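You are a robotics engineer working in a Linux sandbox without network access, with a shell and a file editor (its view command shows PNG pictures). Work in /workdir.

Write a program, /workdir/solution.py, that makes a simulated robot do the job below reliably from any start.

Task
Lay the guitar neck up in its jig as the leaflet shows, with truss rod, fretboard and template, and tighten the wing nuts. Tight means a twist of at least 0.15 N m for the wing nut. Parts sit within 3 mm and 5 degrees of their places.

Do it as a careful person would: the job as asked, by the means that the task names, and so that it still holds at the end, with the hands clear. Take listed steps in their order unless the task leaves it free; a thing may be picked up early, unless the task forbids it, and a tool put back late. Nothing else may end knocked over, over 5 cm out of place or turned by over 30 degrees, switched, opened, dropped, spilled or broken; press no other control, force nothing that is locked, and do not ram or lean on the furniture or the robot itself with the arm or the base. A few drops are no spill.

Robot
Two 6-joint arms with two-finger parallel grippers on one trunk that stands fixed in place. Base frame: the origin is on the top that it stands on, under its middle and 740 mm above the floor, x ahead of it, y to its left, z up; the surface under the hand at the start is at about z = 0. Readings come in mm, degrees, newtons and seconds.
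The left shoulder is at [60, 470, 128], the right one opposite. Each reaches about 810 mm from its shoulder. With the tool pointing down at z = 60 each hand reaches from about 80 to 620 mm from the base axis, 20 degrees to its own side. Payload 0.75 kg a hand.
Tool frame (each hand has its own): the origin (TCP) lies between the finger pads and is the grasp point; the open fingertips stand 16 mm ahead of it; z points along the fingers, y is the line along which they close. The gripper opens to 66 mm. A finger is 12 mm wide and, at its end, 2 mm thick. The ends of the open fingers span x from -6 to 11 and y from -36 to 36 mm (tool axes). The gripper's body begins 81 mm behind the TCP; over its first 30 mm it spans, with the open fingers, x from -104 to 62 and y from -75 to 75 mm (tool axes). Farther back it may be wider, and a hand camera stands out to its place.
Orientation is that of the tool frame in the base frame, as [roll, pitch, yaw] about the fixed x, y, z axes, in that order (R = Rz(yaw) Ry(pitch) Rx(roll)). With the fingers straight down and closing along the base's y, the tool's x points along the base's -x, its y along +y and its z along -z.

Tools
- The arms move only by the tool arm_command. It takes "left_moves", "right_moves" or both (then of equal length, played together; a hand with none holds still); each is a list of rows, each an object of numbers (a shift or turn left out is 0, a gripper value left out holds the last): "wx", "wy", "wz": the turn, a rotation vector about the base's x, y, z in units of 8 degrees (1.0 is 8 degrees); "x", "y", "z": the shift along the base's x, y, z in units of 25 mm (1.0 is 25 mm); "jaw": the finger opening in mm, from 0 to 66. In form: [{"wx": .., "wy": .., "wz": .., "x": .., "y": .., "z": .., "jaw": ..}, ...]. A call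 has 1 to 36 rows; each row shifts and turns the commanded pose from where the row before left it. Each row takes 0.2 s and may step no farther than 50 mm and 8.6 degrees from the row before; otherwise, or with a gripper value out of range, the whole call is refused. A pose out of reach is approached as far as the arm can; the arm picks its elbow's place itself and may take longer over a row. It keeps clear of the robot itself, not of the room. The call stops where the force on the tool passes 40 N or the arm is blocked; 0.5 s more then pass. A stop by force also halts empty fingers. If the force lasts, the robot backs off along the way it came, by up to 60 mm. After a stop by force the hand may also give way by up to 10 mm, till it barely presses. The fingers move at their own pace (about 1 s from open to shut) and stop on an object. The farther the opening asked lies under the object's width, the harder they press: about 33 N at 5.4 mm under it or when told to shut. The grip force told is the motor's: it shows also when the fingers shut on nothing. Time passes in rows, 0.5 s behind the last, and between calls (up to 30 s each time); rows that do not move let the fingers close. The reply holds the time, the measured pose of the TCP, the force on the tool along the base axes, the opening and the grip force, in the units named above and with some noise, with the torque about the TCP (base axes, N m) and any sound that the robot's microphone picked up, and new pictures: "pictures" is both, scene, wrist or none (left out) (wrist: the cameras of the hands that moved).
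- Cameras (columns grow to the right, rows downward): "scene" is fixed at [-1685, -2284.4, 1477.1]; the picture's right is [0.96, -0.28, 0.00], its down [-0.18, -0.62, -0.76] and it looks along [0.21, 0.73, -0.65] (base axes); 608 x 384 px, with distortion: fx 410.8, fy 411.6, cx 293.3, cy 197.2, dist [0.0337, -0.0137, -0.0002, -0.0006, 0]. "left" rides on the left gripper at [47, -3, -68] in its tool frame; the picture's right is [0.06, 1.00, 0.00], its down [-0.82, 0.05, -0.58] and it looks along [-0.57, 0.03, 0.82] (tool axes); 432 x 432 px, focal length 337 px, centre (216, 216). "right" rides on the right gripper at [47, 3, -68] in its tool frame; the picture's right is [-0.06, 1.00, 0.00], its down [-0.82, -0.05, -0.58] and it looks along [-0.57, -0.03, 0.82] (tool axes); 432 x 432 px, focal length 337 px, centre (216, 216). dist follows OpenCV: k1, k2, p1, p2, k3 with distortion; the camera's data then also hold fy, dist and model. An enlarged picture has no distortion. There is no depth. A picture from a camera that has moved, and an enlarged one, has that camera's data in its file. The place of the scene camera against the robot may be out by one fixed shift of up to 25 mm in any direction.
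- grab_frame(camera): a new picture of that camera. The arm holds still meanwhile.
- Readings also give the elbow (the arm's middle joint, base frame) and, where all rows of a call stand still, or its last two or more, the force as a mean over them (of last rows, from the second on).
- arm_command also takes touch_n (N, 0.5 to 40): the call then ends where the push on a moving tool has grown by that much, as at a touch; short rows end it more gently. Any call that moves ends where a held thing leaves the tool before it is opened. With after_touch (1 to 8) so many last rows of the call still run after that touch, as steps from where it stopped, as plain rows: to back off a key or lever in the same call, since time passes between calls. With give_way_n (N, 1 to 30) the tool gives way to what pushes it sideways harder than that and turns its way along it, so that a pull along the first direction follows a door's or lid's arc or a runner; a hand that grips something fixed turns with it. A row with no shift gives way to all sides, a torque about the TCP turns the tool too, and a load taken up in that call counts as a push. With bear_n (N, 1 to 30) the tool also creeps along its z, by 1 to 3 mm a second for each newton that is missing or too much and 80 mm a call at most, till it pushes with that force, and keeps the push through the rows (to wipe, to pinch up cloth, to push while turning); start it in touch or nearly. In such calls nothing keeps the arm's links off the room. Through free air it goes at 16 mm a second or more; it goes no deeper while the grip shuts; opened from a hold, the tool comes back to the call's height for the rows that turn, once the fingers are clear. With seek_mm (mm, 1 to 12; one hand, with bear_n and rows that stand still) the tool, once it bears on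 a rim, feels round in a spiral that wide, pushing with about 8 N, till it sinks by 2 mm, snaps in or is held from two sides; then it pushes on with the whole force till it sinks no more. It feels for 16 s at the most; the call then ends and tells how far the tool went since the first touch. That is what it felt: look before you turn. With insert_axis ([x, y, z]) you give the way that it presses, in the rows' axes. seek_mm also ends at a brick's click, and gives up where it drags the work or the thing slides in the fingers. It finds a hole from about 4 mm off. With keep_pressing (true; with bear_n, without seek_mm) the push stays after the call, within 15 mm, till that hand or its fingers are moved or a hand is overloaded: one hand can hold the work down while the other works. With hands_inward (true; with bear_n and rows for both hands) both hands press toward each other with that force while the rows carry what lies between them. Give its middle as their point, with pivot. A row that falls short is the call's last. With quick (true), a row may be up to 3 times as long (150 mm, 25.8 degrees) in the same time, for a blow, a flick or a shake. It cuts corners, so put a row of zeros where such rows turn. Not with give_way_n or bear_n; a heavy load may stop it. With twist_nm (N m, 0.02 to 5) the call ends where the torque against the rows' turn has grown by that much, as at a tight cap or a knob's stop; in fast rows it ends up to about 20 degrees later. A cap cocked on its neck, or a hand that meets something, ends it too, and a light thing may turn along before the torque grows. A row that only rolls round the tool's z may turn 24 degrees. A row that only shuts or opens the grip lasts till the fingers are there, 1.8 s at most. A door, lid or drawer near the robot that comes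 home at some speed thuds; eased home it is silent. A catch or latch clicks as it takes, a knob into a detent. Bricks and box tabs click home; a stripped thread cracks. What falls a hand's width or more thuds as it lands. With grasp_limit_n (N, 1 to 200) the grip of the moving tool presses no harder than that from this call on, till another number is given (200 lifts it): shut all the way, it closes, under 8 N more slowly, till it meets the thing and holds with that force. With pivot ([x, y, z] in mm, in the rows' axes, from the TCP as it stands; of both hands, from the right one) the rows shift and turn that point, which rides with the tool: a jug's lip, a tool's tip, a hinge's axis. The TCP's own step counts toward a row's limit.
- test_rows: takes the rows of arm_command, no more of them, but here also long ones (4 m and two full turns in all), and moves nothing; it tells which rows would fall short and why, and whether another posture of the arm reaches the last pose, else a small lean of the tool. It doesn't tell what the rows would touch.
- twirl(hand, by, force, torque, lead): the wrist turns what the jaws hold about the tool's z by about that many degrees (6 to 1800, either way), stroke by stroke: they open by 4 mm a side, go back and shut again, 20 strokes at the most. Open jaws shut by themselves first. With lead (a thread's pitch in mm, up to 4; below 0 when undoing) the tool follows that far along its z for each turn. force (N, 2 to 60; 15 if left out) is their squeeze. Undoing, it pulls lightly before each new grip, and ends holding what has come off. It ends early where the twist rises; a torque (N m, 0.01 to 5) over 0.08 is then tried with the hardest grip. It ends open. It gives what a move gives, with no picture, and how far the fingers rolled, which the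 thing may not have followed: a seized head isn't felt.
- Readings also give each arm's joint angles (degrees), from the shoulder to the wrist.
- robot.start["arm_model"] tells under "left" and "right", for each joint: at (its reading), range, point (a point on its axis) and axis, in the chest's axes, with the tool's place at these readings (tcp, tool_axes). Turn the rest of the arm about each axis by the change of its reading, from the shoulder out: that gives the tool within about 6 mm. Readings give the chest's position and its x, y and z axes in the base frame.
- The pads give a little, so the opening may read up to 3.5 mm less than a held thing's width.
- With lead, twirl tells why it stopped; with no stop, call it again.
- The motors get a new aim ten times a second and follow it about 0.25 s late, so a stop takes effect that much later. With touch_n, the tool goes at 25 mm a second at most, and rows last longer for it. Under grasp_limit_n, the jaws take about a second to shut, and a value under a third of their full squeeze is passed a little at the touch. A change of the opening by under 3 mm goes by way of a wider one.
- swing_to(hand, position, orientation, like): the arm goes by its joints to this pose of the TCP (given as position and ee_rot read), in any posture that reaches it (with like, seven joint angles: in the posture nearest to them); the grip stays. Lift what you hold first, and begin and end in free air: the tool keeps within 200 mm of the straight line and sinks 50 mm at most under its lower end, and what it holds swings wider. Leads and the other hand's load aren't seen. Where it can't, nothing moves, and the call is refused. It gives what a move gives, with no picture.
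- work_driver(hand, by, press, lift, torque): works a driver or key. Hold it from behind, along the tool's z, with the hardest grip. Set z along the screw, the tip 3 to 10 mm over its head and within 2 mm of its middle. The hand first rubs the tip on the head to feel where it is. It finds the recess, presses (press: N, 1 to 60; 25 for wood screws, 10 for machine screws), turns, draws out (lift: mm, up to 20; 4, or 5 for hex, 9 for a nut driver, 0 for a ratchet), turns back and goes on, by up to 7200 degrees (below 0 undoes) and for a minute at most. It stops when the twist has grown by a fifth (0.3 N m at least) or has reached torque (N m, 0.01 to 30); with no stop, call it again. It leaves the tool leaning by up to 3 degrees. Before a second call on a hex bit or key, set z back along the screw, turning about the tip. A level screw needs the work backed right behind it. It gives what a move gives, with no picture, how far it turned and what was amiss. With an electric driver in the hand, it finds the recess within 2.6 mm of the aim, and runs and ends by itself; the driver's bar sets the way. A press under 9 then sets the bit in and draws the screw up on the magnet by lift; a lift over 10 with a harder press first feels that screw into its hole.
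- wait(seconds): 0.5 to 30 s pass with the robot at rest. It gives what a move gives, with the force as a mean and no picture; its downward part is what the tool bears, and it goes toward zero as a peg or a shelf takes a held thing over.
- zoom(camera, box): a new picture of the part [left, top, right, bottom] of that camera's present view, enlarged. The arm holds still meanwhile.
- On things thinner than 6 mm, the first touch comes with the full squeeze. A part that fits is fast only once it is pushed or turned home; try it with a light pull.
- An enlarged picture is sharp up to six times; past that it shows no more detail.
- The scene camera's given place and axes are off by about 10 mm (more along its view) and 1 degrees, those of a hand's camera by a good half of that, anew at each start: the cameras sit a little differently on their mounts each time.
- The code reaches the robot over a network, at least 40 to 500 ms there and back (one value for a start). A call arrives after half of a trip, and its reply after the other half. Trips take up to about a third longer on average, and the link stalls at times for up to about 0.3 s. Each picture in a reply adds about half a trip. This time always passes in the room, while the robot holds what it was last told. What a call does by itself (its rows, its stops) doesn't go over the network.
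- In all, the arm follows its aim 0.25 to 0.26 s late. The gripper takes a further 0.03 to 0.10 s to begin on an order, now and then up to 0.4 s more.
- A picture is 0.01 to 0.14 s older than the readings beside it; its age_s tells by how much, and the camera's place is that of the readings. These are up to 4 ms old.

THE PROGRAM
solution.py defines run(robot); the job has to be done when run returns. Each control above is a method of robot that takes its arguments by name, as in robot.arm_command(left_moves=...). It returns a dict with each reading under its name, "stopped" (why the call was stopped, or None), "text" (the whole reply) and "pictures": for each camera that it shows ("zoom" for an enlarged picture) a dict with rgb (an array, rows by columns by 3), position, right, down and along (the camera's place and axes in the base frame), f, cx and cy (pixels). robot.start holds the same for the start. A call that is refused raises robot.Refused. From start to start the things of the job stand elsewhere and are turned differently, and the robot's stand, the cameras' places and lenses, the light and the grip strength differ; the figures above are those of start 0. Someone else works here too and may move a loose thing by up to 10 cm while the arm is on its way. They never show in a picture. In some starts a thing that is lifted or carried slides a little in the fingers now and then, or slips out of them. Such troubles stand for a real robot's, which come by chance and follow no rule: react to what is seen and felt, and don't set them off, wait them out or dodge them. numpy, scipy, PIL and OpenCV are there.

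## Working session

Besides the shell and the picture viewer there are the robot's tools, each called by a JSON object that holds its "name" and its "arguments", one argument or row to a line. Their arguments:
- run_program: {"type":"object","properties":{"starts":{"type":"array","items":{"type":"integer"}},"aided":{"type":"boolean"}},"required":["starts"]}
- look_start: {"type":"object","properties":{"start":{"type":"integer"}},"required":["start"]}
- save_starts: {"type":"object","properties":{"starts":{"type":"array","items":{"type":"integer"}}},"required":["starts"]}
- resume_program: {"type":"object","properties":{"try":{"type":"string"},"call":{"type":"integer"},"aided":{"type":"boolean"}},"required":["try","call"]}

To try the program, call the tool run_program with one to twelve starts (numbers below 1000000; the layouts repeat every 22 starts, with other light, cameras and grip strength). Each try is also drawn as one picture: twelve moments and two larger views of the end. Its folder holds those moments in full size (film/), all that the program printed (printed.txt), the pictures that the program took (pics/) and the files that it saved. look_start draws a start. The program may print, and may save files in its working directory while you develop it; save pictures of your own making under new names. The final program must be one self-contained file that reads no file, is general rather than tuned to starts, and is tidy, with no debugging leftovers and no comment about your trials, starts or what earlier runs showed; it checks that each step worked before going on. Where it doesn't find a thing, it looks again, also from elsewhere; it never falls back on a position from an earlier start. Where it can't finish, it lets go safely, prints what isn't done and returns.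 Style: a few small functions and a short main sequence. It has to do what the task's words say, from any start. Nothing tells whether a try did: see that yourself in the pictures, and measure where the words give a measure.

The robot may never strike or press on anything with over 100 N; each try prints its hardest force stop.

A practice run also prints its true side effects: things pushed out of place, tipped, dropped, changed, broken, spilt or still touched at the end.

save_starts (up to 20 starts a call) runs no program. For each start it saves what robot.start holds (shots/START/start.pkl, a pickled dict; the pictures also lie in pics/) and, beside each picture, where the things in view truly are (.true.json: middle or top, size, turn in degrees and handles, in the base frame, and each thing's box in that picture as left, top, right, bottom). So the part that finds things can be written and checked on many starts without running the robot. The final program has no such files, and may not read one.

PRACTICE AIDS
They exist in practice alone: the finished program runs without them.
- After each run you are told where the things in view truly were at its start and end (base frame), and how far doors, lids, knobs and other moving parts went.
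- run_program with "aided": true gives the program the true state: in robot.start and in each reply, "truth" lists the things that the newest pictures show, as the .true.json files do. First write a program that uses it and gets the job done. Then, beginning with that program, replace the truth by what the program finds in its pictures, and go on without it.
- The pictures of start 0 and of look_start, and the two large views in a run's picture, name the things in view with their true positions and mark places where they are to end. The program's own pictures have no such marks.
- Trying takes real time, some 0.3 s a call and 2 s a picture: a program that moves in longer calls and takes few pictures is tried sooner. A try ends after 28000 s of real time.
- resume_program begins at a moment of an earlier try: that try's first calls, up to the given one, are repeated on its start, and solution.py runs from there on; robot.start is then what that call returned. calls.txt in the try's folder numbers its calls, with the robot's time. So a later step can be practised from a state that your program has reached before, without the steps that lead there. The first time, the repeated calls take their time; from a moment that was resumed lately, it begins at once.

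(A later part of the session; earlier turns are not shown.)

```bash
cd /workdir && cat src/c_vision.py
```

```text
# ---------------------------------------------------------------- matching shapes to pictures

def log_colours(rgb):
    logs = np.log(np.float32(rgb) + 4)
    return np.dstack([logs[..., 0] - logs[..., 1], logs[..., 2] - logs[..., 1], logs.mean(-1)])


def bench_colour(images):
    """The commonest near-grey colour."""
    pixels = np.vstack([log_colours(cv2.blur(rgb, (3, 3))).reshape(-1, 3) for rgb in images])
    pixels = pixels[(pixels[:, 2] > 4.3) & (pixels[:, 2] < 5.45)]
    counts = cv2.GaussianBlur(np.histogram2d(*pixels[:, :2].T, bins=60, range=[[-.3, .3]] * 2)[0], (0, 0), 2)[:38]
    peak = np.array(np.unravel_index(counts.argmax(), counts.shape)) / 100 - .295
    return np.float32(np.median(pixels[abs(pixels[:, :2] - peak).max(1) < .05], 0))


def misfit(seen, colours, shadow=False):
    """Squared distance of pixels from these colours. Where the picture is burnt out the hue counts less; in shadow
    the brightness does, above all for strong colours."""
    off = seen[..., :3] - COLOUR_MEAN[colours]
    slack = COLOUR_SPREAD[colours] + seen[..., 3:] @ np.float32([[.1, .03, .05], [0, .07, 0]])
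    if shadow:
        slack[..., 2] += np.maximum(.2, norm(COLOUR_MEAN[colours, :2], axis=-1)) * (off[..., 2] < 0)
    return ((off / slack) ** 2).sum(-1)


class Picture:
    """A hand camera's picture, with the state of the arm that took it."""

    def __init__(self, data, hand, joints, opening, bench):
        self.hand, self.joints, self.fingers = hand, joints, finger_shape(opening)
        self.f, self.centre, self.size = data['f'], np.array([data['cx'], data['cy']]), len(data['rgb'])
        rgb = cv2.GaussianBlur(np.float32(data['rgb']), (0, 0), .6)
        burnt = np.clip(np.dstack([rgb.max(-1), rgb[..., 2]]) / 10 - 24.2, 0, 1)
        self.colours = np.dstack([log_colours(rgb) - bench, burnt])
        grey = (abs(self.colours[..., :2]).max(-1) < .04) & (abs(self.colours[..., 2]) < .5)
        if grey.mean() > .05:
            self.colours[..., 2] -= .7 * np.median(self.colours[grey, 2])
        self.maps = {}

    def project(self, points):
        return points[..., :2] / np.maximum(points[..., 2:], 1) * self.f + self.centre

    def slopes(self, points, origin):
        """Pixels by which points move, per twist about origin."""
        shift = np.dstack([np.tile(np.eye(2), (len(points), 1, 1)), -points[:, :2] / points[:, 2:]])
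        shift *= self.f / points[:, 2:, None]
        return np.dstack([shift, np.cross((points - origin)[:, None], shift)])

    def classes(self):
        """Per pixel, how much it looks like each material. Steel is told by grey detail, black by a dark dot."""
        likely = np.exp(-misfit(self.colours[..., None, :], slice(None)) / 2) / COLOUR_SPREAD.prod(1)
        likely[..., COLOUR['steel']] /= 10
        shares = likely / (likely.sum(-1, keepdims=True) + .05)
        for alike in ([COLOUR['wood'], COLOUR['pine']], [COLOUR['white'], COLOUR['maple']]):
            shares[..., alike] = shares[..., alike].sum(-1, keepdims=True)
        light = np.ascontiguousarray(self.colours[..., 2])
        detail = light - (cv2.medianBlur(np.uint8(np.clip(light * 50 + 150, 0, 255)), 41) / 50 - 3)
        grey = np.exp(-(norm(cv2.blur(self.colours[..., :2], (5, 5)), axis=-1) / .14) ** 4)
        shares[..., COLOUR['steel']] = grey * np.clip(cv2.blur(abs(detail), (3, 3)) / .15 - .3, 0, 1)
        filled = cv2.morphologyEx(light, cv2.MORPH_CLOSE, cv2.getStructuringElement(cv2.MORPH_ELLIPSE, (17, 17)))
        shares[..., COLOUR['black']] = np.clip((filled - light) / .5 - .4, 0, 1)
        robot = cv2.morphologyEx(np.uint8(light < -.8), cv2.MORPH_OPEN, np.ones((19, 19), np.uint8))
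        return np.float32((shares - .3) * (cv2.dilate(robot, np.ones((9, 9), np.uint8)) == 0)[..., None])

    def likeness(self, pixels, colours, blur=0):
        """How much the pixels look like these colours: from -0.3 to 0.7, and 0 where they cannot be seen."""
        if not self.maps:
            self.maps[0] = np.pad(self.classes(), ((1, 1), (1, 1), (0, 0)))
        if blur not in self.maps:
            self.maps = {0: self.maps[0], blur: cv2.blur(self.maps[0], (blur, blur), borderType=cv2.BORDER_REPLICATE)}
        cells = np.clip(pixels + 1, 0, self.size + 1).astype(int)
        return self.maps[blur][cells[..., 1], cells[..., 0], colours]


def solids_at(shape, T, growth=-.3):
    """A shape's solids, grown by that much, as planes in the frame in which it lies at T."""
    return [planes @ inv(T) - [0, 0, 0, growth] for planes in shape.solids]


def hidden(points, solids):
    """Which points, in the camera's frame, lie behind a solid."""
    ends = points * (1 - 4 / norm(points, axis=1, keepdims=True))
    behind = np.zeros(len(points), bool)
    for planes in solids:
        rate = ends @ planes[:, :3].T + 1e-9
        cut = -planes[:, 3] / rate
        behind |= np.where(rate < 0, cut, 0).max(1) < np.where(rate > 0, cut, 1).min(1).clip(None, 1)
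    return behind


def visible_edges(picture, shape, T, solids):
    """The shape's edge points that show when it lies at T in the camera's frame, some 4 px apart."""
    rows = shape.edges
    point, (outward, tangent, depth) = apply(T, rows[:, :3]), (rows[:, k:k + 3] @ T[:3, :3].T for k in (3, 6, 9))
    kind, colour = rows[:, 13], rows[:, 12].astype(int)
    curved = kind == ROUND
    across = np.cross(tangent[curved], point[curved])
    outward[curved] = across / norm(across, axis=1, keepdims=True) * rows[curved, 9:10]
    point[curved] += outward[curved]
    pixel = picture.project(point)
    normal = (picture.project(point + tangent / 10) - pixel)[:, ::-1] * [1, -1]
    normal *= np.sign(((picture.project(point + outward / 10) - pixel) * normal).sum(1))[:, None]
    normal /= norm(normal, axis=1, keepdims=True) + 1e-9
    flank = ((picture.project(point + depth) - pixel) * normal).sum(1)
    shows = (flank < .7) | curved | (kind == CREASE) & (flank > 3.5)
    k = np.flatnonzero(shows & (point[:, 2] > 20) & (abs(pixel - picture.size / 2) < picture.size / 2 - 4).all(1))
    cell = np.c_[pixel[k] // 4, (np.arctan2(*normal[k].T) * 2 / np.pi + .3) % 4 // 1] @ [1, 500, 250000]
    k = k[np.unique(cell, return_index=True)[1]]
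    k = k[~hidden(point[k], solids + solids_at(shape, T))]
    darker = (kind == CREASE) & (flank > 1) | (kind == HOLE)
    return pixel[k], normal[k], picture.slopes(point[k], T[:3, 3]), colour[k], darker[k]


def find_edges(picture, pixel, normal, colour, darker, reach):
    """Along each normal: how well each step of colour suits the edge, how far out it lies, and whether the part is
    too dark there to tell."""
    steps = np.arange(-reach - 3, reach + 3.01, .5)
    grid = pixel[:, None] + normal[:, None] * steps[:, None] - .5
    along = (normal[:, ::-1] * [1, -1])[:, None]
    seen = sum(cv2.remap(picture.colours, *np.float32(grid + along * k).transpose(2, 0, 1), cv2.INTER_LINEAR,
                         borderMode=cv2.BORDER_REPLICATE) for k in (-1, 0, 1)) / 3

    def at(values, shift):
        return values[:, 6 + shift:len(steps) - 6 + shift]

    strange, seen = misfit(seen, colour[:, None], shadow=True), seen[..., :3]
    rgb = np.exp(seen @ np.float32([[2, -1, -1], [-1, -1, 2], [3, 3, 3]]) / 3)
    slope = norm(at(rgb, 1) - at(rgb, -1), axis=-1)
    before, after = np.roll(slope, 1, 1), np.roll(slope, -1, 1)
    contrast = norm((at(seen, 3) - at(seen, -3)) * [2, 2, 1], axis=-1)
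    darker = darker | (colour == COLOUR['white'])
    leaves = np.where(darker[:, None], at(seen, 4)[..., 2] < at(seen, -4)[..., 2] - .08,
                      np.clip((at(strange, 4) - at(strange, -4) - 1) / 3, SHINE[colour, None], 1))
    merit = ((slope >= before) & (slope > after)) * leaves * np.clip(contrast / .3 - .3, 0, 1)
    merit /= 1 + (np.minimum(at(strange, -4), at(strange, -6)) / 12) ** 3
    merit[:, [0, -1]] = 0
    fraction = (before - after) / 4 / np.minimum(before - 2 * slope + after, -1e-6)
    return merit, steps[6:-6] + np.clip(fraction, -.3, .3), seen[:, :13, 2].mean(1) < -.95


def rough_fit(picture, shape, T, prior, solids, blur):
    """The twist, drawn from the prior, that best puts the shape's spots on their colours."""
    points = apply(T, shape.spots[:, :3])
    shows = (points[:, 2] > 30) & ~hidden(points, solids + solids_at(shape, T))
    shows &= (abs(picture.project(points) - picture.size / 2) < .6 * picture.size).all(1)
    points, colours, weights = points[shows], shape.spots[shows, 3].astype(int), shape.spots[shows, 4]
    pixel, slopes = picture.project(points), picture.slopes(points, T[:3, 3])
    mean, cov, random = np.zeros(6), prior, np.random.default_rng(0)
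    for blur in [b for b in (25, 17, 11, 7) if b <= blur] + [5, 5, 5]:
        tries = random.multivariate_normal(mean, cov, 1500, check_valid='ignore')
        score = picture.likeness(pixel + np.tensordot(tries, slopes, (1, 2)), colours, blur) @ weights
        best = tries[np.argsort((tries @ inv(prior) * tries).sum(1) / 4 - score)[:50]]
        mean, cov = best.mean(0), np.cov(best.T) * 1.5
    return mean


def edge_fit(picture, shape, T, prior, solids, twist, reach):
    """Draws a shape from that twist to the edges within reach. Gives how well it ends on them, and what fit gives."""
    twist = np.r_[twist, 0]                     # the seventh unknown is by how many px all edges seem to swell
    stiffness = block_diag(inv(prior), 6)
    for reach in np.geomspace(reach, 3, 2 + int(np.log2(reach / 3))).round():
        pixel, normal, both_ways, colour, darker = visible_edges(picture, shape, moved(T, twist), solids)
        if len(pixel) < 12:
            return -1, None
        merit, offset, covered = find_edges(picture, pixel, normal, colour, darker, reach)
        slopes, rows = np.c_[np.einsum('ni,nij->nj', normal, both_ways), ~darker], np.arange(len(pixel))
        offset += (slopes[:, :6] @ twist[:6])[:, None]
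        for width in np.geomspace(reach / 1.5, reach / 4, 4):
            weight = merit / (1 + ((offset - (slopes @ twist)[:, None]) / width) ** 2) ** 2
            pick = weight.argmax(1)
            matrix, vector = (slopes.T * weight[rows, pick]) @ slopes, slopes.T @ (weight * offset)[rows, pick]
            twist = np.linalg.solve(matrix + stiffness, vector)
    agree = (merit[rows, pick] > .15) & (abs(offset[rows, pick] - slopes @ twist) < 1.5)
    if (agree | ~covered).sum() < 12:
        return -1, None
    floor = 2 * np.einsum('nij,nik->jk', both_ways, both_ways) / len(pixel) + 1e-3 * np.eye(6)
    share = eigvalsh(*(slopes[k, :6].T @ slopes[k, :6] + floor for k in (agree, agree | ~covered)))[0]
    share = min(share, agree.mean() * 2)
    swell = matrix[:6, 6] / (matrix[6, 6] + stiffness[6, 6])
    worth = agree.mean() + share / 2 - min(twist @ stiffness @ twist / 300, .5)
    return worth, (matrix[:6, :6] - np.outer(swell, matrix[6, :6]), vector[:6] - swell * vector[6], share)


def fit(picture, shape, T, prior, solids):
    """Fits a shape expected at T. Gives the information on its twist (matrix and vector) and the share of the edges
    that agree, taken in the direction where it is least; None if too little of the shape should show."""
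    slopes = visible_edges(picture, shape, T, solids)[2]
    if len(slopes) < 12:
        return None
    doubt = np.sqrt(np.percentile((slopes @ prior * slopes).sum(2).max(1), 80))
    starts = [(np.zeros(6), np.clip(2.5 * doubt + 2, 4, 44))]
    if doubt > 6 and len(shape.spots):
        starts = [(np.zeros(6), 12), (rough_fit(picture, shape, T, prior, solids, doubt * 1.5), 12)]
    return max((edge_fit(picture, shape, T, prior, solids, *start) for start in starts), key=lambda end: end[0])[1]


def sweep(picture, shape, T, prior, turns, solids):
    """Tries a small shape in each of these poses against T and at every likely shift across the view. Gives the best
    share of its edges that lie on steps of brightness, with that shift in pixels and that pose."""
    slopes = picture.slopes(T[None, :3, 3], T[:3, 3])[0]
    doubt = slopes @ prior @ slopes.T + np.eye(2)
    span = int(min(3.5 * np.sqrt(doubt.diagonal().max()), 14 * picture.f / T[2, 3]))
    shifts = np.dstack(np.meshgrid(*[np.arange(-span, span + 1)] * 2))
    light = np.ascontiguousarray(picture.colours[..., 2])
    steps = abs(np.dstack([cv2.Sobel(light, -1, 1, 0), cv2.Sobel(light, -1, 0, 1)]) @ np.float32(circle(0, 0, 1)[:8]).T)
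    steps = cv2.blur(np.clip((steps - 2 * np.roll(steps, 4, -1)) / .3 - .3, 0, 1), (3, 3))
    steps, best = np.pad(steps.transpose(2, 0, 1), ((0, 0), (span, span), (span, span))), (0, None, None)
    for turn in turns:
        pixel, normal = visible_edges(picture, shape, T @ turn, solids)[:2]
        directions = np.int32(np.round(np.arctan2(normal[:, 1], normal[:, 0]) * 8 / np.pi)) % 8
        score = -(shifts @ inv(doubt) * shifts).sum(2) / 250
        for (u, v), direction in zip(np.int32(pixel), directions):
            score += steps[direction, v:v + len(score), u:u + len(score)] / max(len(pixel), 30)
        if score.max() > best[0]:
            best = score.max(), shifts.reshape(-1, 2)[score.argmax()], turn
    return best


def mosaic(views, grid, layers):
    """For each (height, colour), a map of how well it suits the sharpest picture that far over the grid's points."""
    maps, best = {layer: np.zeros(grid.shape[:2], np.float32) for layer in layers}, np.zeros(grid.shape[:2])
    for picture, camera in views:
        for k, (z, colour) in enumerate(layers):
            points = apply(inv(camera), grid + [0, 0, z])
            pixels = picture.project(points)
            if k == 0:
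                sharpness = picture.f * (camera[2, 3] - z) / norm(points, axis=-1) ** 3
                better = (sharpness > best) & (points[..., 2] > 30) & (picture.likeness(pixels, 0) != 0)
                best[better] = sharpness[better]
            maps[z, colour][better] = picture.likeness(pixels[better], int(colour), 3)
    return maps


def search(views, shape, rest, floor, area):
    """Where in the area (low x, low y, high x, high y) a shape may lie in that way on a floor, which is a height or
    a function that gives it: a list of (score, pose), best first. A full match scores about 1."""
    spots, weights = apply(rest, shape.spots[:, :3]), shape.spots[:, 4]
    weights = weights / (np.where(weights > 0, .7, -.3) @ weights)
    radius = norm(spots[:, :2], axis=1).max()
    cell = np.clip(radius / 30, 1.5, 3.5)
    margin = int(radius / cell) + 2
    xs, ys = (np.arange(area[k] - margin * cell, area[k + 2] + margin * cell, cell) for k in (0, 1))
    grid = np.dstack(np.meshgrid(xs, ys, [0], indexing='ij'))
    grid[..., 2] = floor(grid[..., :2]) if callable(floor) else floor
    layers = list(zip(spots[:, 2].round(), shape.spots[:, 3]))
    maps = mosaic(views, grid, sorted(set(layers)))
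    rows, columns = len(xs) - 2 * margin, len(ys) - 2 * margin
    best, best_yaw = np.full((rows, columns), -1.), np.zeros((rows, columns))
    for yaw in np.arange(0, 360, min(12, 130 * cell / radius)):
        score = np.zeros((rows, columns), np.float32)
        cells = np.int32(np.round(spots[:, :2] @ rot('z', yaw)[:2, :2].T / cell)) + margin
        for (i, j), layer, weight in zip(cells, layers, weights):
            cv2.scaleAdd(maps[layer][i:i + rows, j:j + columns], weight, score, score)
        best_yaw[score > best] = yaw
        best = np.maximum(best, score)
    found, apart = [], int(22 / cell)
    while len(found) < 10 and best.max() > 0:
        i, j = np.unravel_index(best.argmax(), best.shape)
        found.append((best[i, j], flat(*grid[i + margin, j + margin], best_yaw[i, j]) @ rest))
        best[max(i - apart, 0):i + apart, max(j - apart, 0):j + apart] = 0
    return found
```

```bash
cd /workdir && cat src/d_world.py src/e_arm.py
```

```text
# ---------------------------------------------------------------- where things are

OFFSET_SPREAD = np.array([.6, 1.5, 2.5, 1.5, 2, 3])      # degrees between the joints and their readings
PLAY_SPREAD = np.array([.06, .1, .15, .15, .2, .15])     # the part of that which changes with posture and load
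GOOD, SURE, FAIR = .35, .45, .28      # shares of edges that make a match: as a rule, after a wide search, of a nut


def given_mount(hand):
    return pose([47, -2.8 * SIDE[hand], -68], rot('xyz', [-35.07, 0, 90 - 3.41 * SIDE[hand]]))


class World:
    """A tree of frames (bench, hands, cameras, parts) with one covariance over all their errors."""

    def __init__(self, chains, joints):
        self.chains, self.joints = chains, joints
        self.value, self.parent, self.slot, self.cov = {}, {}, {}, np.zeros((0, 0))
        self.homes, self.misses = {}, []       # the places each part was taken from; the tool's poses at failed grips
        for hand in SIDE:
            self.put((hand, 'offset'), np.zeros(6), OFFSET_SPREAD)
            self.put((hand, 'play'), np.zeros(6), PLAY_SPREAD)
            self.put((hand, 'camera'), given_mount(hand), spread(5, .6), hand)

    def put(self, name, value, deviations, parent=None):
        """Enters a thing, or forgets what was known of it."""
        if name not in self.slot:
            self.slot[name] = slice(len(self.cov), len(self.cov) + 6)
            self.cov = np.pad(self.cov, (0, 6))
        self.value[name], self.parent[name] = value, parent
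        self.cov[self.slot[name]] = self.cov[:, self.slot[name]] = 0
        self.loosen(name, deviations)

    def loosen(self, name, deviations, axes=np.eye(3)):
        axes = block_diag(axes, axes)
        self.cov[self.slot[name], self.slot[name]] += axes * np.square(deviations) @ axes.T

    def forget(self, name):
        self.value.pop(name, None)

    def snapshot(self):
        return copy.deepcopy((self.value, self.parent, self.slot, self.cov, self.joints))

    def restore(self, snapshot):
        self.value, self.parent, self.slot, self.cov, self.joints = copy.deepcopy(snapshot)

    def parts(self):
        known = (None, *SIDE, *self.value)
        return [name for name in self.value if isinstance(name, str) and self.parent[name] in known]

    def offsets(self, hand):
        return self.value[hand, 'offset'] + self.value[hand, 'play']

    def follow(self, hand, joints):
        """Takes new joint readings; the farther the arm went, the less of its play is still known."""
        keep, slot = np.exp(-norm(joints - self.joints[hand]) / 40 - .01), self.slot[hand, 'play']
        self.joints[hand] = joints
        self.value[hand, 'play'] *= keep
        self.cov[slot] *= keep
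        self.cov[:, slot] *= keep
        self.loosen((hand, 'play'), PLAY_SPREAD * np.sqrt(1 - keep ** 2))

    def frame(self, name):
        """A thing's pose in the base frame, and its twist per error of the state."""
        slopes = np.zeros((6, len(self.cov)))
        if name is None:
            return np.eye(4), slopes
        if name in SIDE:
            T, J = self.chains[name].forward(self.joints[name] + self.offsets(name))
            slopes[:, self.slot[name, 'offset']] = slopes[:, self.slot[name, 'play']] = J
            return T, slopes
        base, slopes = self.frame(self.parent[name])
        T = base @ self.value[name]
        slopes = lever(base, T) @ slopes
        slopes[:, self.slot[name]] += block_diag(base[:3, :3], base[:3, :3])
        return T, slopes

    def relative(self, name, to):
        (T, slopes), (base, base_slopes) = self.frame(name), self.frame(to)
        return inv(base) @ T, block_diag(base[:3, :3], base[:3, :3]).T @ (slopes - lever(base, T) @ base_slopes)

    def __getitem__(self, name):
        return self.frame(name)[0]

    def attach(self, name, parent):
        """From now on the thing moves with that parent."""
        self.value[name], slopes = self.relative(name, parent)
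        self.parent[name], change = parent, np.eye(len(self.cov))
        change[self.slot[name]] = slopes
        self.cov = change @ self.cov @ change.T

    def learn(self, slopes, matrix, vector):
        gain = self.cov @ slopes.T @ inv(matrix @ slopes @ self.cov @ slopes.T + np.eye(len(matrix)))
        step = gain @ vector
        self.cov -= gain @ matrix @ slopes @ self.cov
        self.cov = (self.cov + self.cov.T) / 2
        for name, value in self.value.items():
            self.value[name] = moved(value, step[self.slot[name]]) if value.ndim == 2 else value + step[self.slot[name]]

    def assume(self, name, to, T, deviations):
        """Takes it as known that a thing lies at T against another."""
        now, slopes = self.relative(name, to)
        self.learn(slopes, np.diag(deviations ** -2.), twist_to(T, now) / deviations ** 2)

    def shape(self, part):
        return HELD_PIN if kind_of(part) == 'pin' and self.parent[part] in SIDE else SHAPES[kind_of(part)]

    def edges(self, but):
        """The edge points of all parts but one and what it carries."""
        return np.vstack([apply(self[part], SHAPES[kind_of(part)].edges[:, :3])
                          for part in self.parts() if but not in (part, self.parent[part])])

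    def top(self, points):
        """The height of the bench, or of the parts on it, at these x and y."""
        top = np.zeros(points.shape[:-1])
        for planes in (planes for part in self.parts() for planes in solids_at(SHAPES[kind_of(part)], self[part], 0)):
            up = planes[:, 2] + 1e-9
            cut = -(points @ planes[:, :2].T + planes[:, 3]) / up
            low, high = cut[..., up < 0].max(-1), cut[..., up > 0].min(-1)
            top = np.maximum(top, high * (high > low))
        return top

    def solids(self, picture, part):
        """The other things that can hide a part's edges, as planes in the camera's frame."""
        view = inv(self[picture.hand, 'camera'])
        things = {name: SHAPES[kind_of(name)] for name in self.parts() if name != part}
        things[picture.hand] = picture.fingers
        growth = {name: 2.5 for name in self.parts() if self.parent[name] == part} | {self.parent[part]: -.8}
        return [planes for name, shape in things.items()
                for planes in solids_at(shape, view @ self[name], growth.get(name, .8))]

    def match(self, picture, name, shape, solids):
        """Learns from a shape in a picture. Gives the share of its edges found, or None if too few should show."""
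        T, slopes = self.relative(name, (picture.hand, 'camera'))
        noise = np.diag(spread(.12, .04) ** 2)
        result = fit(picture, shape, T, slopes @ self.cov @ slopes.T + noise, solids)
        if result is None:
            return None
        matrix, vector, share = result
        if share > GOOD:
            damping = inv(np.eye(6) + matrix @ noise)
            self.learn(slopes, damping @ matrix, damping @ vector)
        return share

    def see(self, picture, parts=None):
        """Learns from the parts in a picture but for the nuts, the large and well-known ones first."""
        self.follow(picture.hand, picture.joints)
        parts = parts or [part for part in self.parts() if kind_of(part) != 'nut']
        parts = sorted(parts, key=lambda part: list(SHAPES).index(kind_of(part)))
        return {part: self.match(picture, part, self.shape(part), self.solids(picture, part)) for part in parts}

    def see_again(self, pictures, part):
        """Learns from a part in earlier pictures. Gives the shares of its edges found where it should show."""
        joints = dict(self.joints)
        shares = [self.see(picture, [part])[part] for picture in pictures]
        for hand in SIDE:
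            self.follow(hand, joints[hand])
        return [share for share in shares if share is not None] or [0]

    def see_nut(self, picture, nut, doubt, least=FAIR):
        """Learns where a nut is, how it is turned and, if it is loose, in what way it lies. Tells whether it shows."""
        def turns(way):
            yaws = range(-24, 25, 3) if held else range(-180, 180, 4) if tilt_of(way) else range(-88, 90, 4)
            return [inv(rest) @ flat(0, 0, 0, yaw) @ way for yaw in yaws]

        self.see(picture)
        before, held, solids = self.snapshot(), self.parent[nut] in SIDE, self.solids(picture, nut)
        rest = np.eye(4) if self.parent[nut] else rest_of(nut, self[nut])
        self.loosen(nut, doubt)
        T, slopes = self.relative(nut, (picture.hand, 'camera'))
        prior = slopes @ self.cov @ slopes.T + np.diag(spread(0 if held else 3, 0) ** 2)
        score, shift, turn = sweep(picture, SHAPES['nut'], T, prior, turns(rest), solids)
        if score < least + .15 and not self.parent[nut]:
            other = sweep(picture, SHAPES['nut'], T, prior, sum(map(turns, rests(nut)), []), solids)
            if other[0] > max(score + .05, FAIR + .1):
                score, shift, turn = other
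        if score > least:
            self.learn(picture.slopes(apply(T, [(0, 0, 10)]), T[:3, 3])[0] @ slopes, np.eye(2), shift)
            self.value[nut] = self.value[nut] @ turn
        else:
            self.restore(before)
        return score > least

    def camera_of(self, picture):
        tool = self.chains[picture.hand].forward(picture.joints + self.value[picture.hand, 'offset'])[0]
        return tool @ self.value[picture.hand, 'camera']
# ---------------------------------------------------------------- moving an arm

REACH = 600                                           # shoulder to wrist, with the elbow still a little bent
CLEAR = 150                                           # at this height a hand and its load clear all on the bench
RUN_UP = np.array([1.2, 2.2, 1.8, 1.5, -1.5, 2])      # degrees of travel that take up the friction of each joint
LAG = np.array([-.28, .25, .05, -.18, .15, -.27])     # usual degrees from aim to reading after such a run-up
BACKLASH = np.array([.55, 1.1, 1.3, .35, -.4, .5])    # how much more a joint trails when it goes the other way
FINGER_TIP, BODY = 16.5, np.array(list(product((-104, -20, 62), (-75, 0, 75), [-81])))
MAST = np.linspace([0, 0, 0], [0, 0, 400], 21)
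SLIDE = spread([8, 1, 6], [1.5, 6, 1.5])              # how far a part may slide in the fingers, in the tool's axes
FREE_VIEW = 22                                        # degrees from the tool's z at which the fingers hide least


def row_between(start, end):
    twist = twist_to(end, start)
    return dict(zip(('x', 'y', 'z', 'wx', 'wy', 'wz'), np.r_[twist[:3] / 25, np.degrees(twist[3:]) / 8].tolist()))


def gripper_corners(opening):
    """The tips and roots of the fingers and the gripper's body, in the tool's frame."""
    tips, roots = (product(xs, (-opening / 2 - thick, opening / 2 + thick), [z])
                   for xs, thick, z in (((-2.5, 6.5), 2, FINGER_TIP), ((-22, 30), 32, -41)))
    return np.array([*tips, *roots, *BODY])


class Arm:
    """An arm with its gripper and camera. It takes true poses; aim holds the joint angles told to the motors."""

    def __init__(self, robot, world, hand):
        self.robot, self.world, self.hand, self.chain = robot, world, hand, world.chains[hand]
        self.shoulder, self.aim, self.lag = self.chain.points[1], self.chain.home, LAG
        self.bench, self.hold, self.adrift = None, None, True
        self.clockwise = np.sign(self.chain.axes[5] @ self.chain.tool[:3, 2])
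        tool = self.read(robot.start)
        self.camera_shift = robot.start['pictures'][hand]['position'] - (tool @ given_mount(hand))[:3, 3]

    @property
    def tool(self):
        return self.world[self.hand]

    @property
    def roll(self):
        """The wrist's turn, clockwise as seen from behind the fingers."""
        return self.world.joints[self.hand][5] * self.clockwise

    @property
    def give(self):
        """By how many mm something holds the tool above its aim."""
        return (self.chain.forward(self.world.joints[self.hand] - self.lag)[0] - self.chain.forward(self.aim)[0])[2, 3]

    @property
    def is_up(self):
        return self.tool[2, 3] > CLEAR - 18

    @property
    def load(self):
        return next((part for part in self.world.parts() if self.world.parent[part] == self.hand), None)

    @property
    def holds(self):
        return max(self.hold.width - 6, self.hold.width / 3) < self.opening < self.hold.width + 5

    def read(self, reply):
        tool = pose(reply[f'{self.hand}_position'], rot('xyz', reply[f'{self.hand}_ee_rot']))
        self.world.follow(self.hand, self.chain.inverse(tool, np.array(reply[f'{self.hand}_joint angles'])[JOINTS])[0])
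        self.opening = reply[f'{self.hand}_width']
        self.stopped = reply.get('stopped') or ('out of reach' if 'out of reach' in reply.get('text', '') else None)
        return tool

    def arrive(self, reply, aim=None):
        """Takes the reply to a move. Tells whether the move got to its aim."""
        self.read(reply)
        self.aim = aim
        if self.stopped or aim is None:
            self.aim, self.adrift = self.world.joints[self.hand] - self.lag, True
        if self.load and not self.holds:
            raise Slipped('slips from the fingers')
        return not self.stopped

    def wrist(self, T):
        return apply(T, [0, 0, -200]) - self.shoulder

    def joints_for(self, T, seed=None):
        """The aim for a pose; at the very end of its reach the tool leans a little."""
        stretch = norm(self.wrist(T))
        axis = np.cross(T[:3, 2], self.wrist(T) / stretch)
        T = moved(T, np.r_[0, 0, 0, axis / (axis @ axis + 1e-6) * max(0, stretch - REACH) / 200])
        return self.chain.inverse(T, seed)[0] - self.world.offsets(self.hand) - self.lag

    def strain(self, T, opening=66, wound=False):
        """How awkward a pose is; infinite where it is out of reach or meets the arm's base, the mast or the bench.
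        A wound wrist is ready for a long clockwise turn."""
        stretch, corners = norm(self.wrist(T)), apply(T, gripper_corners(opening))
        mast = apply(inv(T), MAST)
        room = np.r_[norm(corners[:, :2] - self.shoulder[:2], axis=1) - np.where(corners[:, 2] < 108, 108, 72),
                     norm(corners[:, :2], axis=1).min() - 60, corners[-len(BODY):, 2].min() - 6,
                     norm(mast - np.clip(mast, BODY.min(0) - [0, 0, 30], BODY.max(0)), axis=1).min() - 32]
        if stretch > REACH + 5 or room.min() < 0:
            return np.inf
        roll = (self.chain.guess(T)[5] + 180) % 360 - 180
        winding = abs(roll + 130 * self.clockwise) if wound else max(0, abs(roll) - 110)
        return np.interp(stretch, [520, 590, 605], [0, 2, 8]) + np.maximum(0, 20 - room).sum() / 2.5 + winding / 20

    def reaches(self, T, opening=66):
        q, miss = self.chain.inverse(T)
        return self.strain(T, opening) < np.inf and miss < .1 and abs(q[5]) < 163 and 15 < q[4] < 120

    def overhead(self, T):
        """The pose lifted clear of the bench, and drawn toward the shoulder if it would be out of reach."""
        T = raised(T, max(0, CLEAR - T[2, 3]))
        wrist = self.wrist(T)
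        return flat(*wrist[:2] * min(0, np.sqrt((REACH - 4) ** 2 - wrist[2] ** 2) / norm(wrist[:2]) - 1), 0) @ T

    def rows_to(self, start, end, step, turn):
        """How many rows lie between two aims, at that many mm and degrees a row."""
        twist = twist_to(self.chain.forward(end)[0], self.chain.forward(start)[0])
        return max(norm(twist[:3]) / step, np.degrees(norm(twist[3:])) / turn) + 1e-6

    def send(self, aims, jaw=None, **options):
        """Plays a row for each aim, or more where one would be too long. Tells whether all of them ran."""
        turn = 24 if options.get('quick') else 8.4
        aims = np.vstack([np.linspace(a, b, 2 + int(max(self.rows_to(a, b, 48, turn), abs(b - a)[5] / 24)))[1:]
                          for a, b in zip([self.aim, *aims], aims)])
        for batch in np.array_split(aims, -(-len(aims) // 36)):
            poses = [self.chain.forward(q)[0] for q in [self.aim, *batch]]
            rows = [row_between(*pair) for pair in zip(poses, poses[1:])]
            if jaw is not None:
                rows[0]['jaw'] = jaw
            if not self.arrive(self.robot.arm_command(**{f'{self.hand}_moves': rows}, **options), batch[-1]):
                return False
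        return True

    def glide(self, path, step=45, turn=8, **options):
        """Eases along a path of aims, by at most step mm and turn degrees a row."""
        path = np.vstack([self.aim] + [np.linspace(a, b, 2 + int(abs(b - a).max() / 3))[1:]
                                       for a, b in zip([self.aim, *path], path)])
        length = np.cumsum([0] + [self.rows_to(a, b, step, turn) for a, b in zip(path, path[1:])])
        count = np.arange(1, int(length[-1] + 1.7) + 2)
        marks = np.cumsum(np.minimum(np.minimum(count, count[::-1]), 2.5))
        marks *= length[-1] / marks[-1]
        return self.send(np.transpose([np.interp(marks, length, joint) for joint in path.T]), **options)

    def straight(self, start, end, seed):
        """Aims along the straight line between two poses, with each joint's backlash taken up."""
        twist, aims = twist_to(end, start), [seed]
        for share in np.linspace(0, 1, 2 + int(norm(twist[:3]) / 20)):
            aims.append(self.joints_for(moved(start, twist * share), aims[-1]))
        against = np.clip(.5 - 2.5 * np.gradient(aims[1:], axis=0) * np.sign(RUN_UP), 0, 1)
        return list(aims[1:] - BACKLASH * against)

    def shift(self, T, **options):
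        return self.glide(self.straight(self.tool, T, self.aim), **options)

    def lift(self, height):
        return self.shift(raised(self.tool, height), step=12)

    def sunk(self, depth):
        return self.chain.inverse(raised(self.chain.forward(self.aim)[0], -depth), self.aim)[0]

    def lower(self, depth, step=5):
        """Lowers the aim, wherever the tool is; what stops the tool is pressed the harder."""
        return self.glide([self.sunk(part) for part in np.linspace(0, depth, 2 + int(abs(depth) / 10))[1:]], step=step)

    def bear_down(self, gap):
        """Lowers the tool by about gap, till something bears it. Tells whether something does."""
        for depth in (gap + 3, 3, 3):
            if not self.lower(depth) or self.give > 2:
                return True
        return False

    def seek(self):
        """Bears down and feels round till the held part sinks in as far as it goes."""
        rows = {f'{self.hand}_moves': [{'z': 0}] * 2}
        self.arrive(self.robot.arm_command(**rows, bear_n=6, seek_mm=4, insert_axis=[0, 0, -1]))

    def swing(self, T):
        """Goes quickly to a pose in free air."""
        q = self.joints_for(T)
        aim = self.chain.forward(q)[0]
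        angles = Rotation.from_matrix(aim[:3, :3]).as_euler('xyz', degrees=True)
        try:
            reply = self.robot.swing_to(hand=self.hand, position=aim[:3, 3].tolist(), orientation=angles.tolist(),
                                        like=np.insert(q, 2, 0).tolist())
        except self.robot.Refused:
            return self.glide([q])
        self.adrift = False
        return self.arrive(reply, q)

    def rise(self):
        return self.is_up or self.shift(self.overhead(self.tool))

    def travel(self, T):
        """Up, over and down to a pose."""
        return self.rise() and self.swing(self.overhead(T)) and (T[2, 3] > CLEAR - 1 or self.shift(T))

    def settle(self, T, tolerance, radius=0, tries=4):
        """Comes to a pose by the same run-up again and again, until all within radius of the tool is that near."""
        if self.adrift:
            self.swing(self.tool)
        for attempt in range(tries):
            q = self.joints_for(T, self.aim)
            if not self.send([q - RUN_UP * share for share in (1, 1, .66, .33, 0)]):
                return False
            change = (self.world.joints[self.hand] - q - self.lag) * max(.5, 1 - .3 * attempt)
            self.lag = np.clip(self.lag + change, LAG - 1.5, LAG + 1.5)
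            miss = twist_to(T, self.tool)
            if np.hypot(norm(miss[:2]), miss[5] * radius) < tolerance:
                break
        return True

    def set_jaw(self, opening):
        self.send([self.aim] * 2, jaw=opening)

    def viewpoint(self, point, distance, slant=4, avoid=None):
        """A pose from which the camera sees a point, if it can at that slant, with the tool well away from avoid."""
        yaw = np.degrees(np.arctan2(*(point - self.shoulder)[1::-1]))
        ways = product(range(4, 65, 6), range(-60, 61, 30))
        for slant, swerve in sorted(ways, key=lambda way: abs(way[0] - slant) + abs(way[1]) / 2):
            turn = rot('yz', [FREE_VIEW - slant, yaw + swerve]) @ DOWN[:3, :3]
            sight, nearest = turn @ rot('y', -FREE_VIEW)[:, 2], point - turn @ given_mount(self.hand)[:3, 3]
            T = pose(nearest - sight * max(distance, (nearest[2] - CLEAR) / sight[2]), turn)
            if (avoid is None or norm(T[:2, 3] - avoid[:2]) > 260) and self.reaches(T):
                return T

    def park(self):
        spot = flat(270, 400 * SIDE[self.hand], 220) @ DOWN
        if norm(self.tool[:3, 3] - spot[:3, 3]) > 30:
            self.travel(spot)

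    def shoot(self, point=None, radius=0):
        """A picture's data; with a radius, an enlarged picture of what lies that near the point."""
        if not radius:
            return self.robot.grab_frame(camera=self.hand)['pictures'][self.hand]
        whole = self.robot.start['pictures'][self.hand]
        seen, size = apply(inv(self.world[self.hand, 'camera']), point), len(whole['rgb'])
        half = int(np.clip(radius * whole['f'] / seen[2], size / 12, size / 2))
        centre = np.int32(np.clip(seen[:2] / seen[2] * whole['f'] + size / 2, half, size - half))
        return self.robot.zoom(camera=self.hand, box=np.r_[centre - half, centre + half].tolist())['pictures']['zoom']

    def develop(self, data):
        axes = Rotation.from_matrix(np.transpose([data['right'], data['down'], data['along']])).as_matrix()
        tool = pose(data['position'] - self.camera_shift, axes) @ inv(given_mount(self.hand))
        joints = self.chain.inverse(tool, self.world.joints[self.hand])[0]
        return Picture(data, self.hand, joints, self.opening, self.bench)

    def look(self, point=None, radius=0):
        return self.develop(self.shoot(point, radius))

    def inspect(self, part, doubt, zoom=0, point=(0, 0, 0)):
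        """Looks at a part, enlarged round a point of it, that may have moved by about doubt; if it does not match well,
        allows for much more. Tells whether it shows."""
        world = self.world
        picture = self.look(apply(world[part], point), zoom)
        if kind_of(part) == 'nut':
            return world.see_nut(picture, part, doubt)
        world.loosen(part, doubt)
        before, share = world.snapshot(), world.see(picture)[part] or 0
        if share < SURE + .15:
            after = world.snapshot()
            world.restore(before)
            world.loosen(part, SLIDE if world.parent[part] in SIDE else 4 * doubt)
            if (world.see(picture)[part] or 0) > max(SURE, share + .2):
                return True
            world.restore(after)
        return share > GOOD
```

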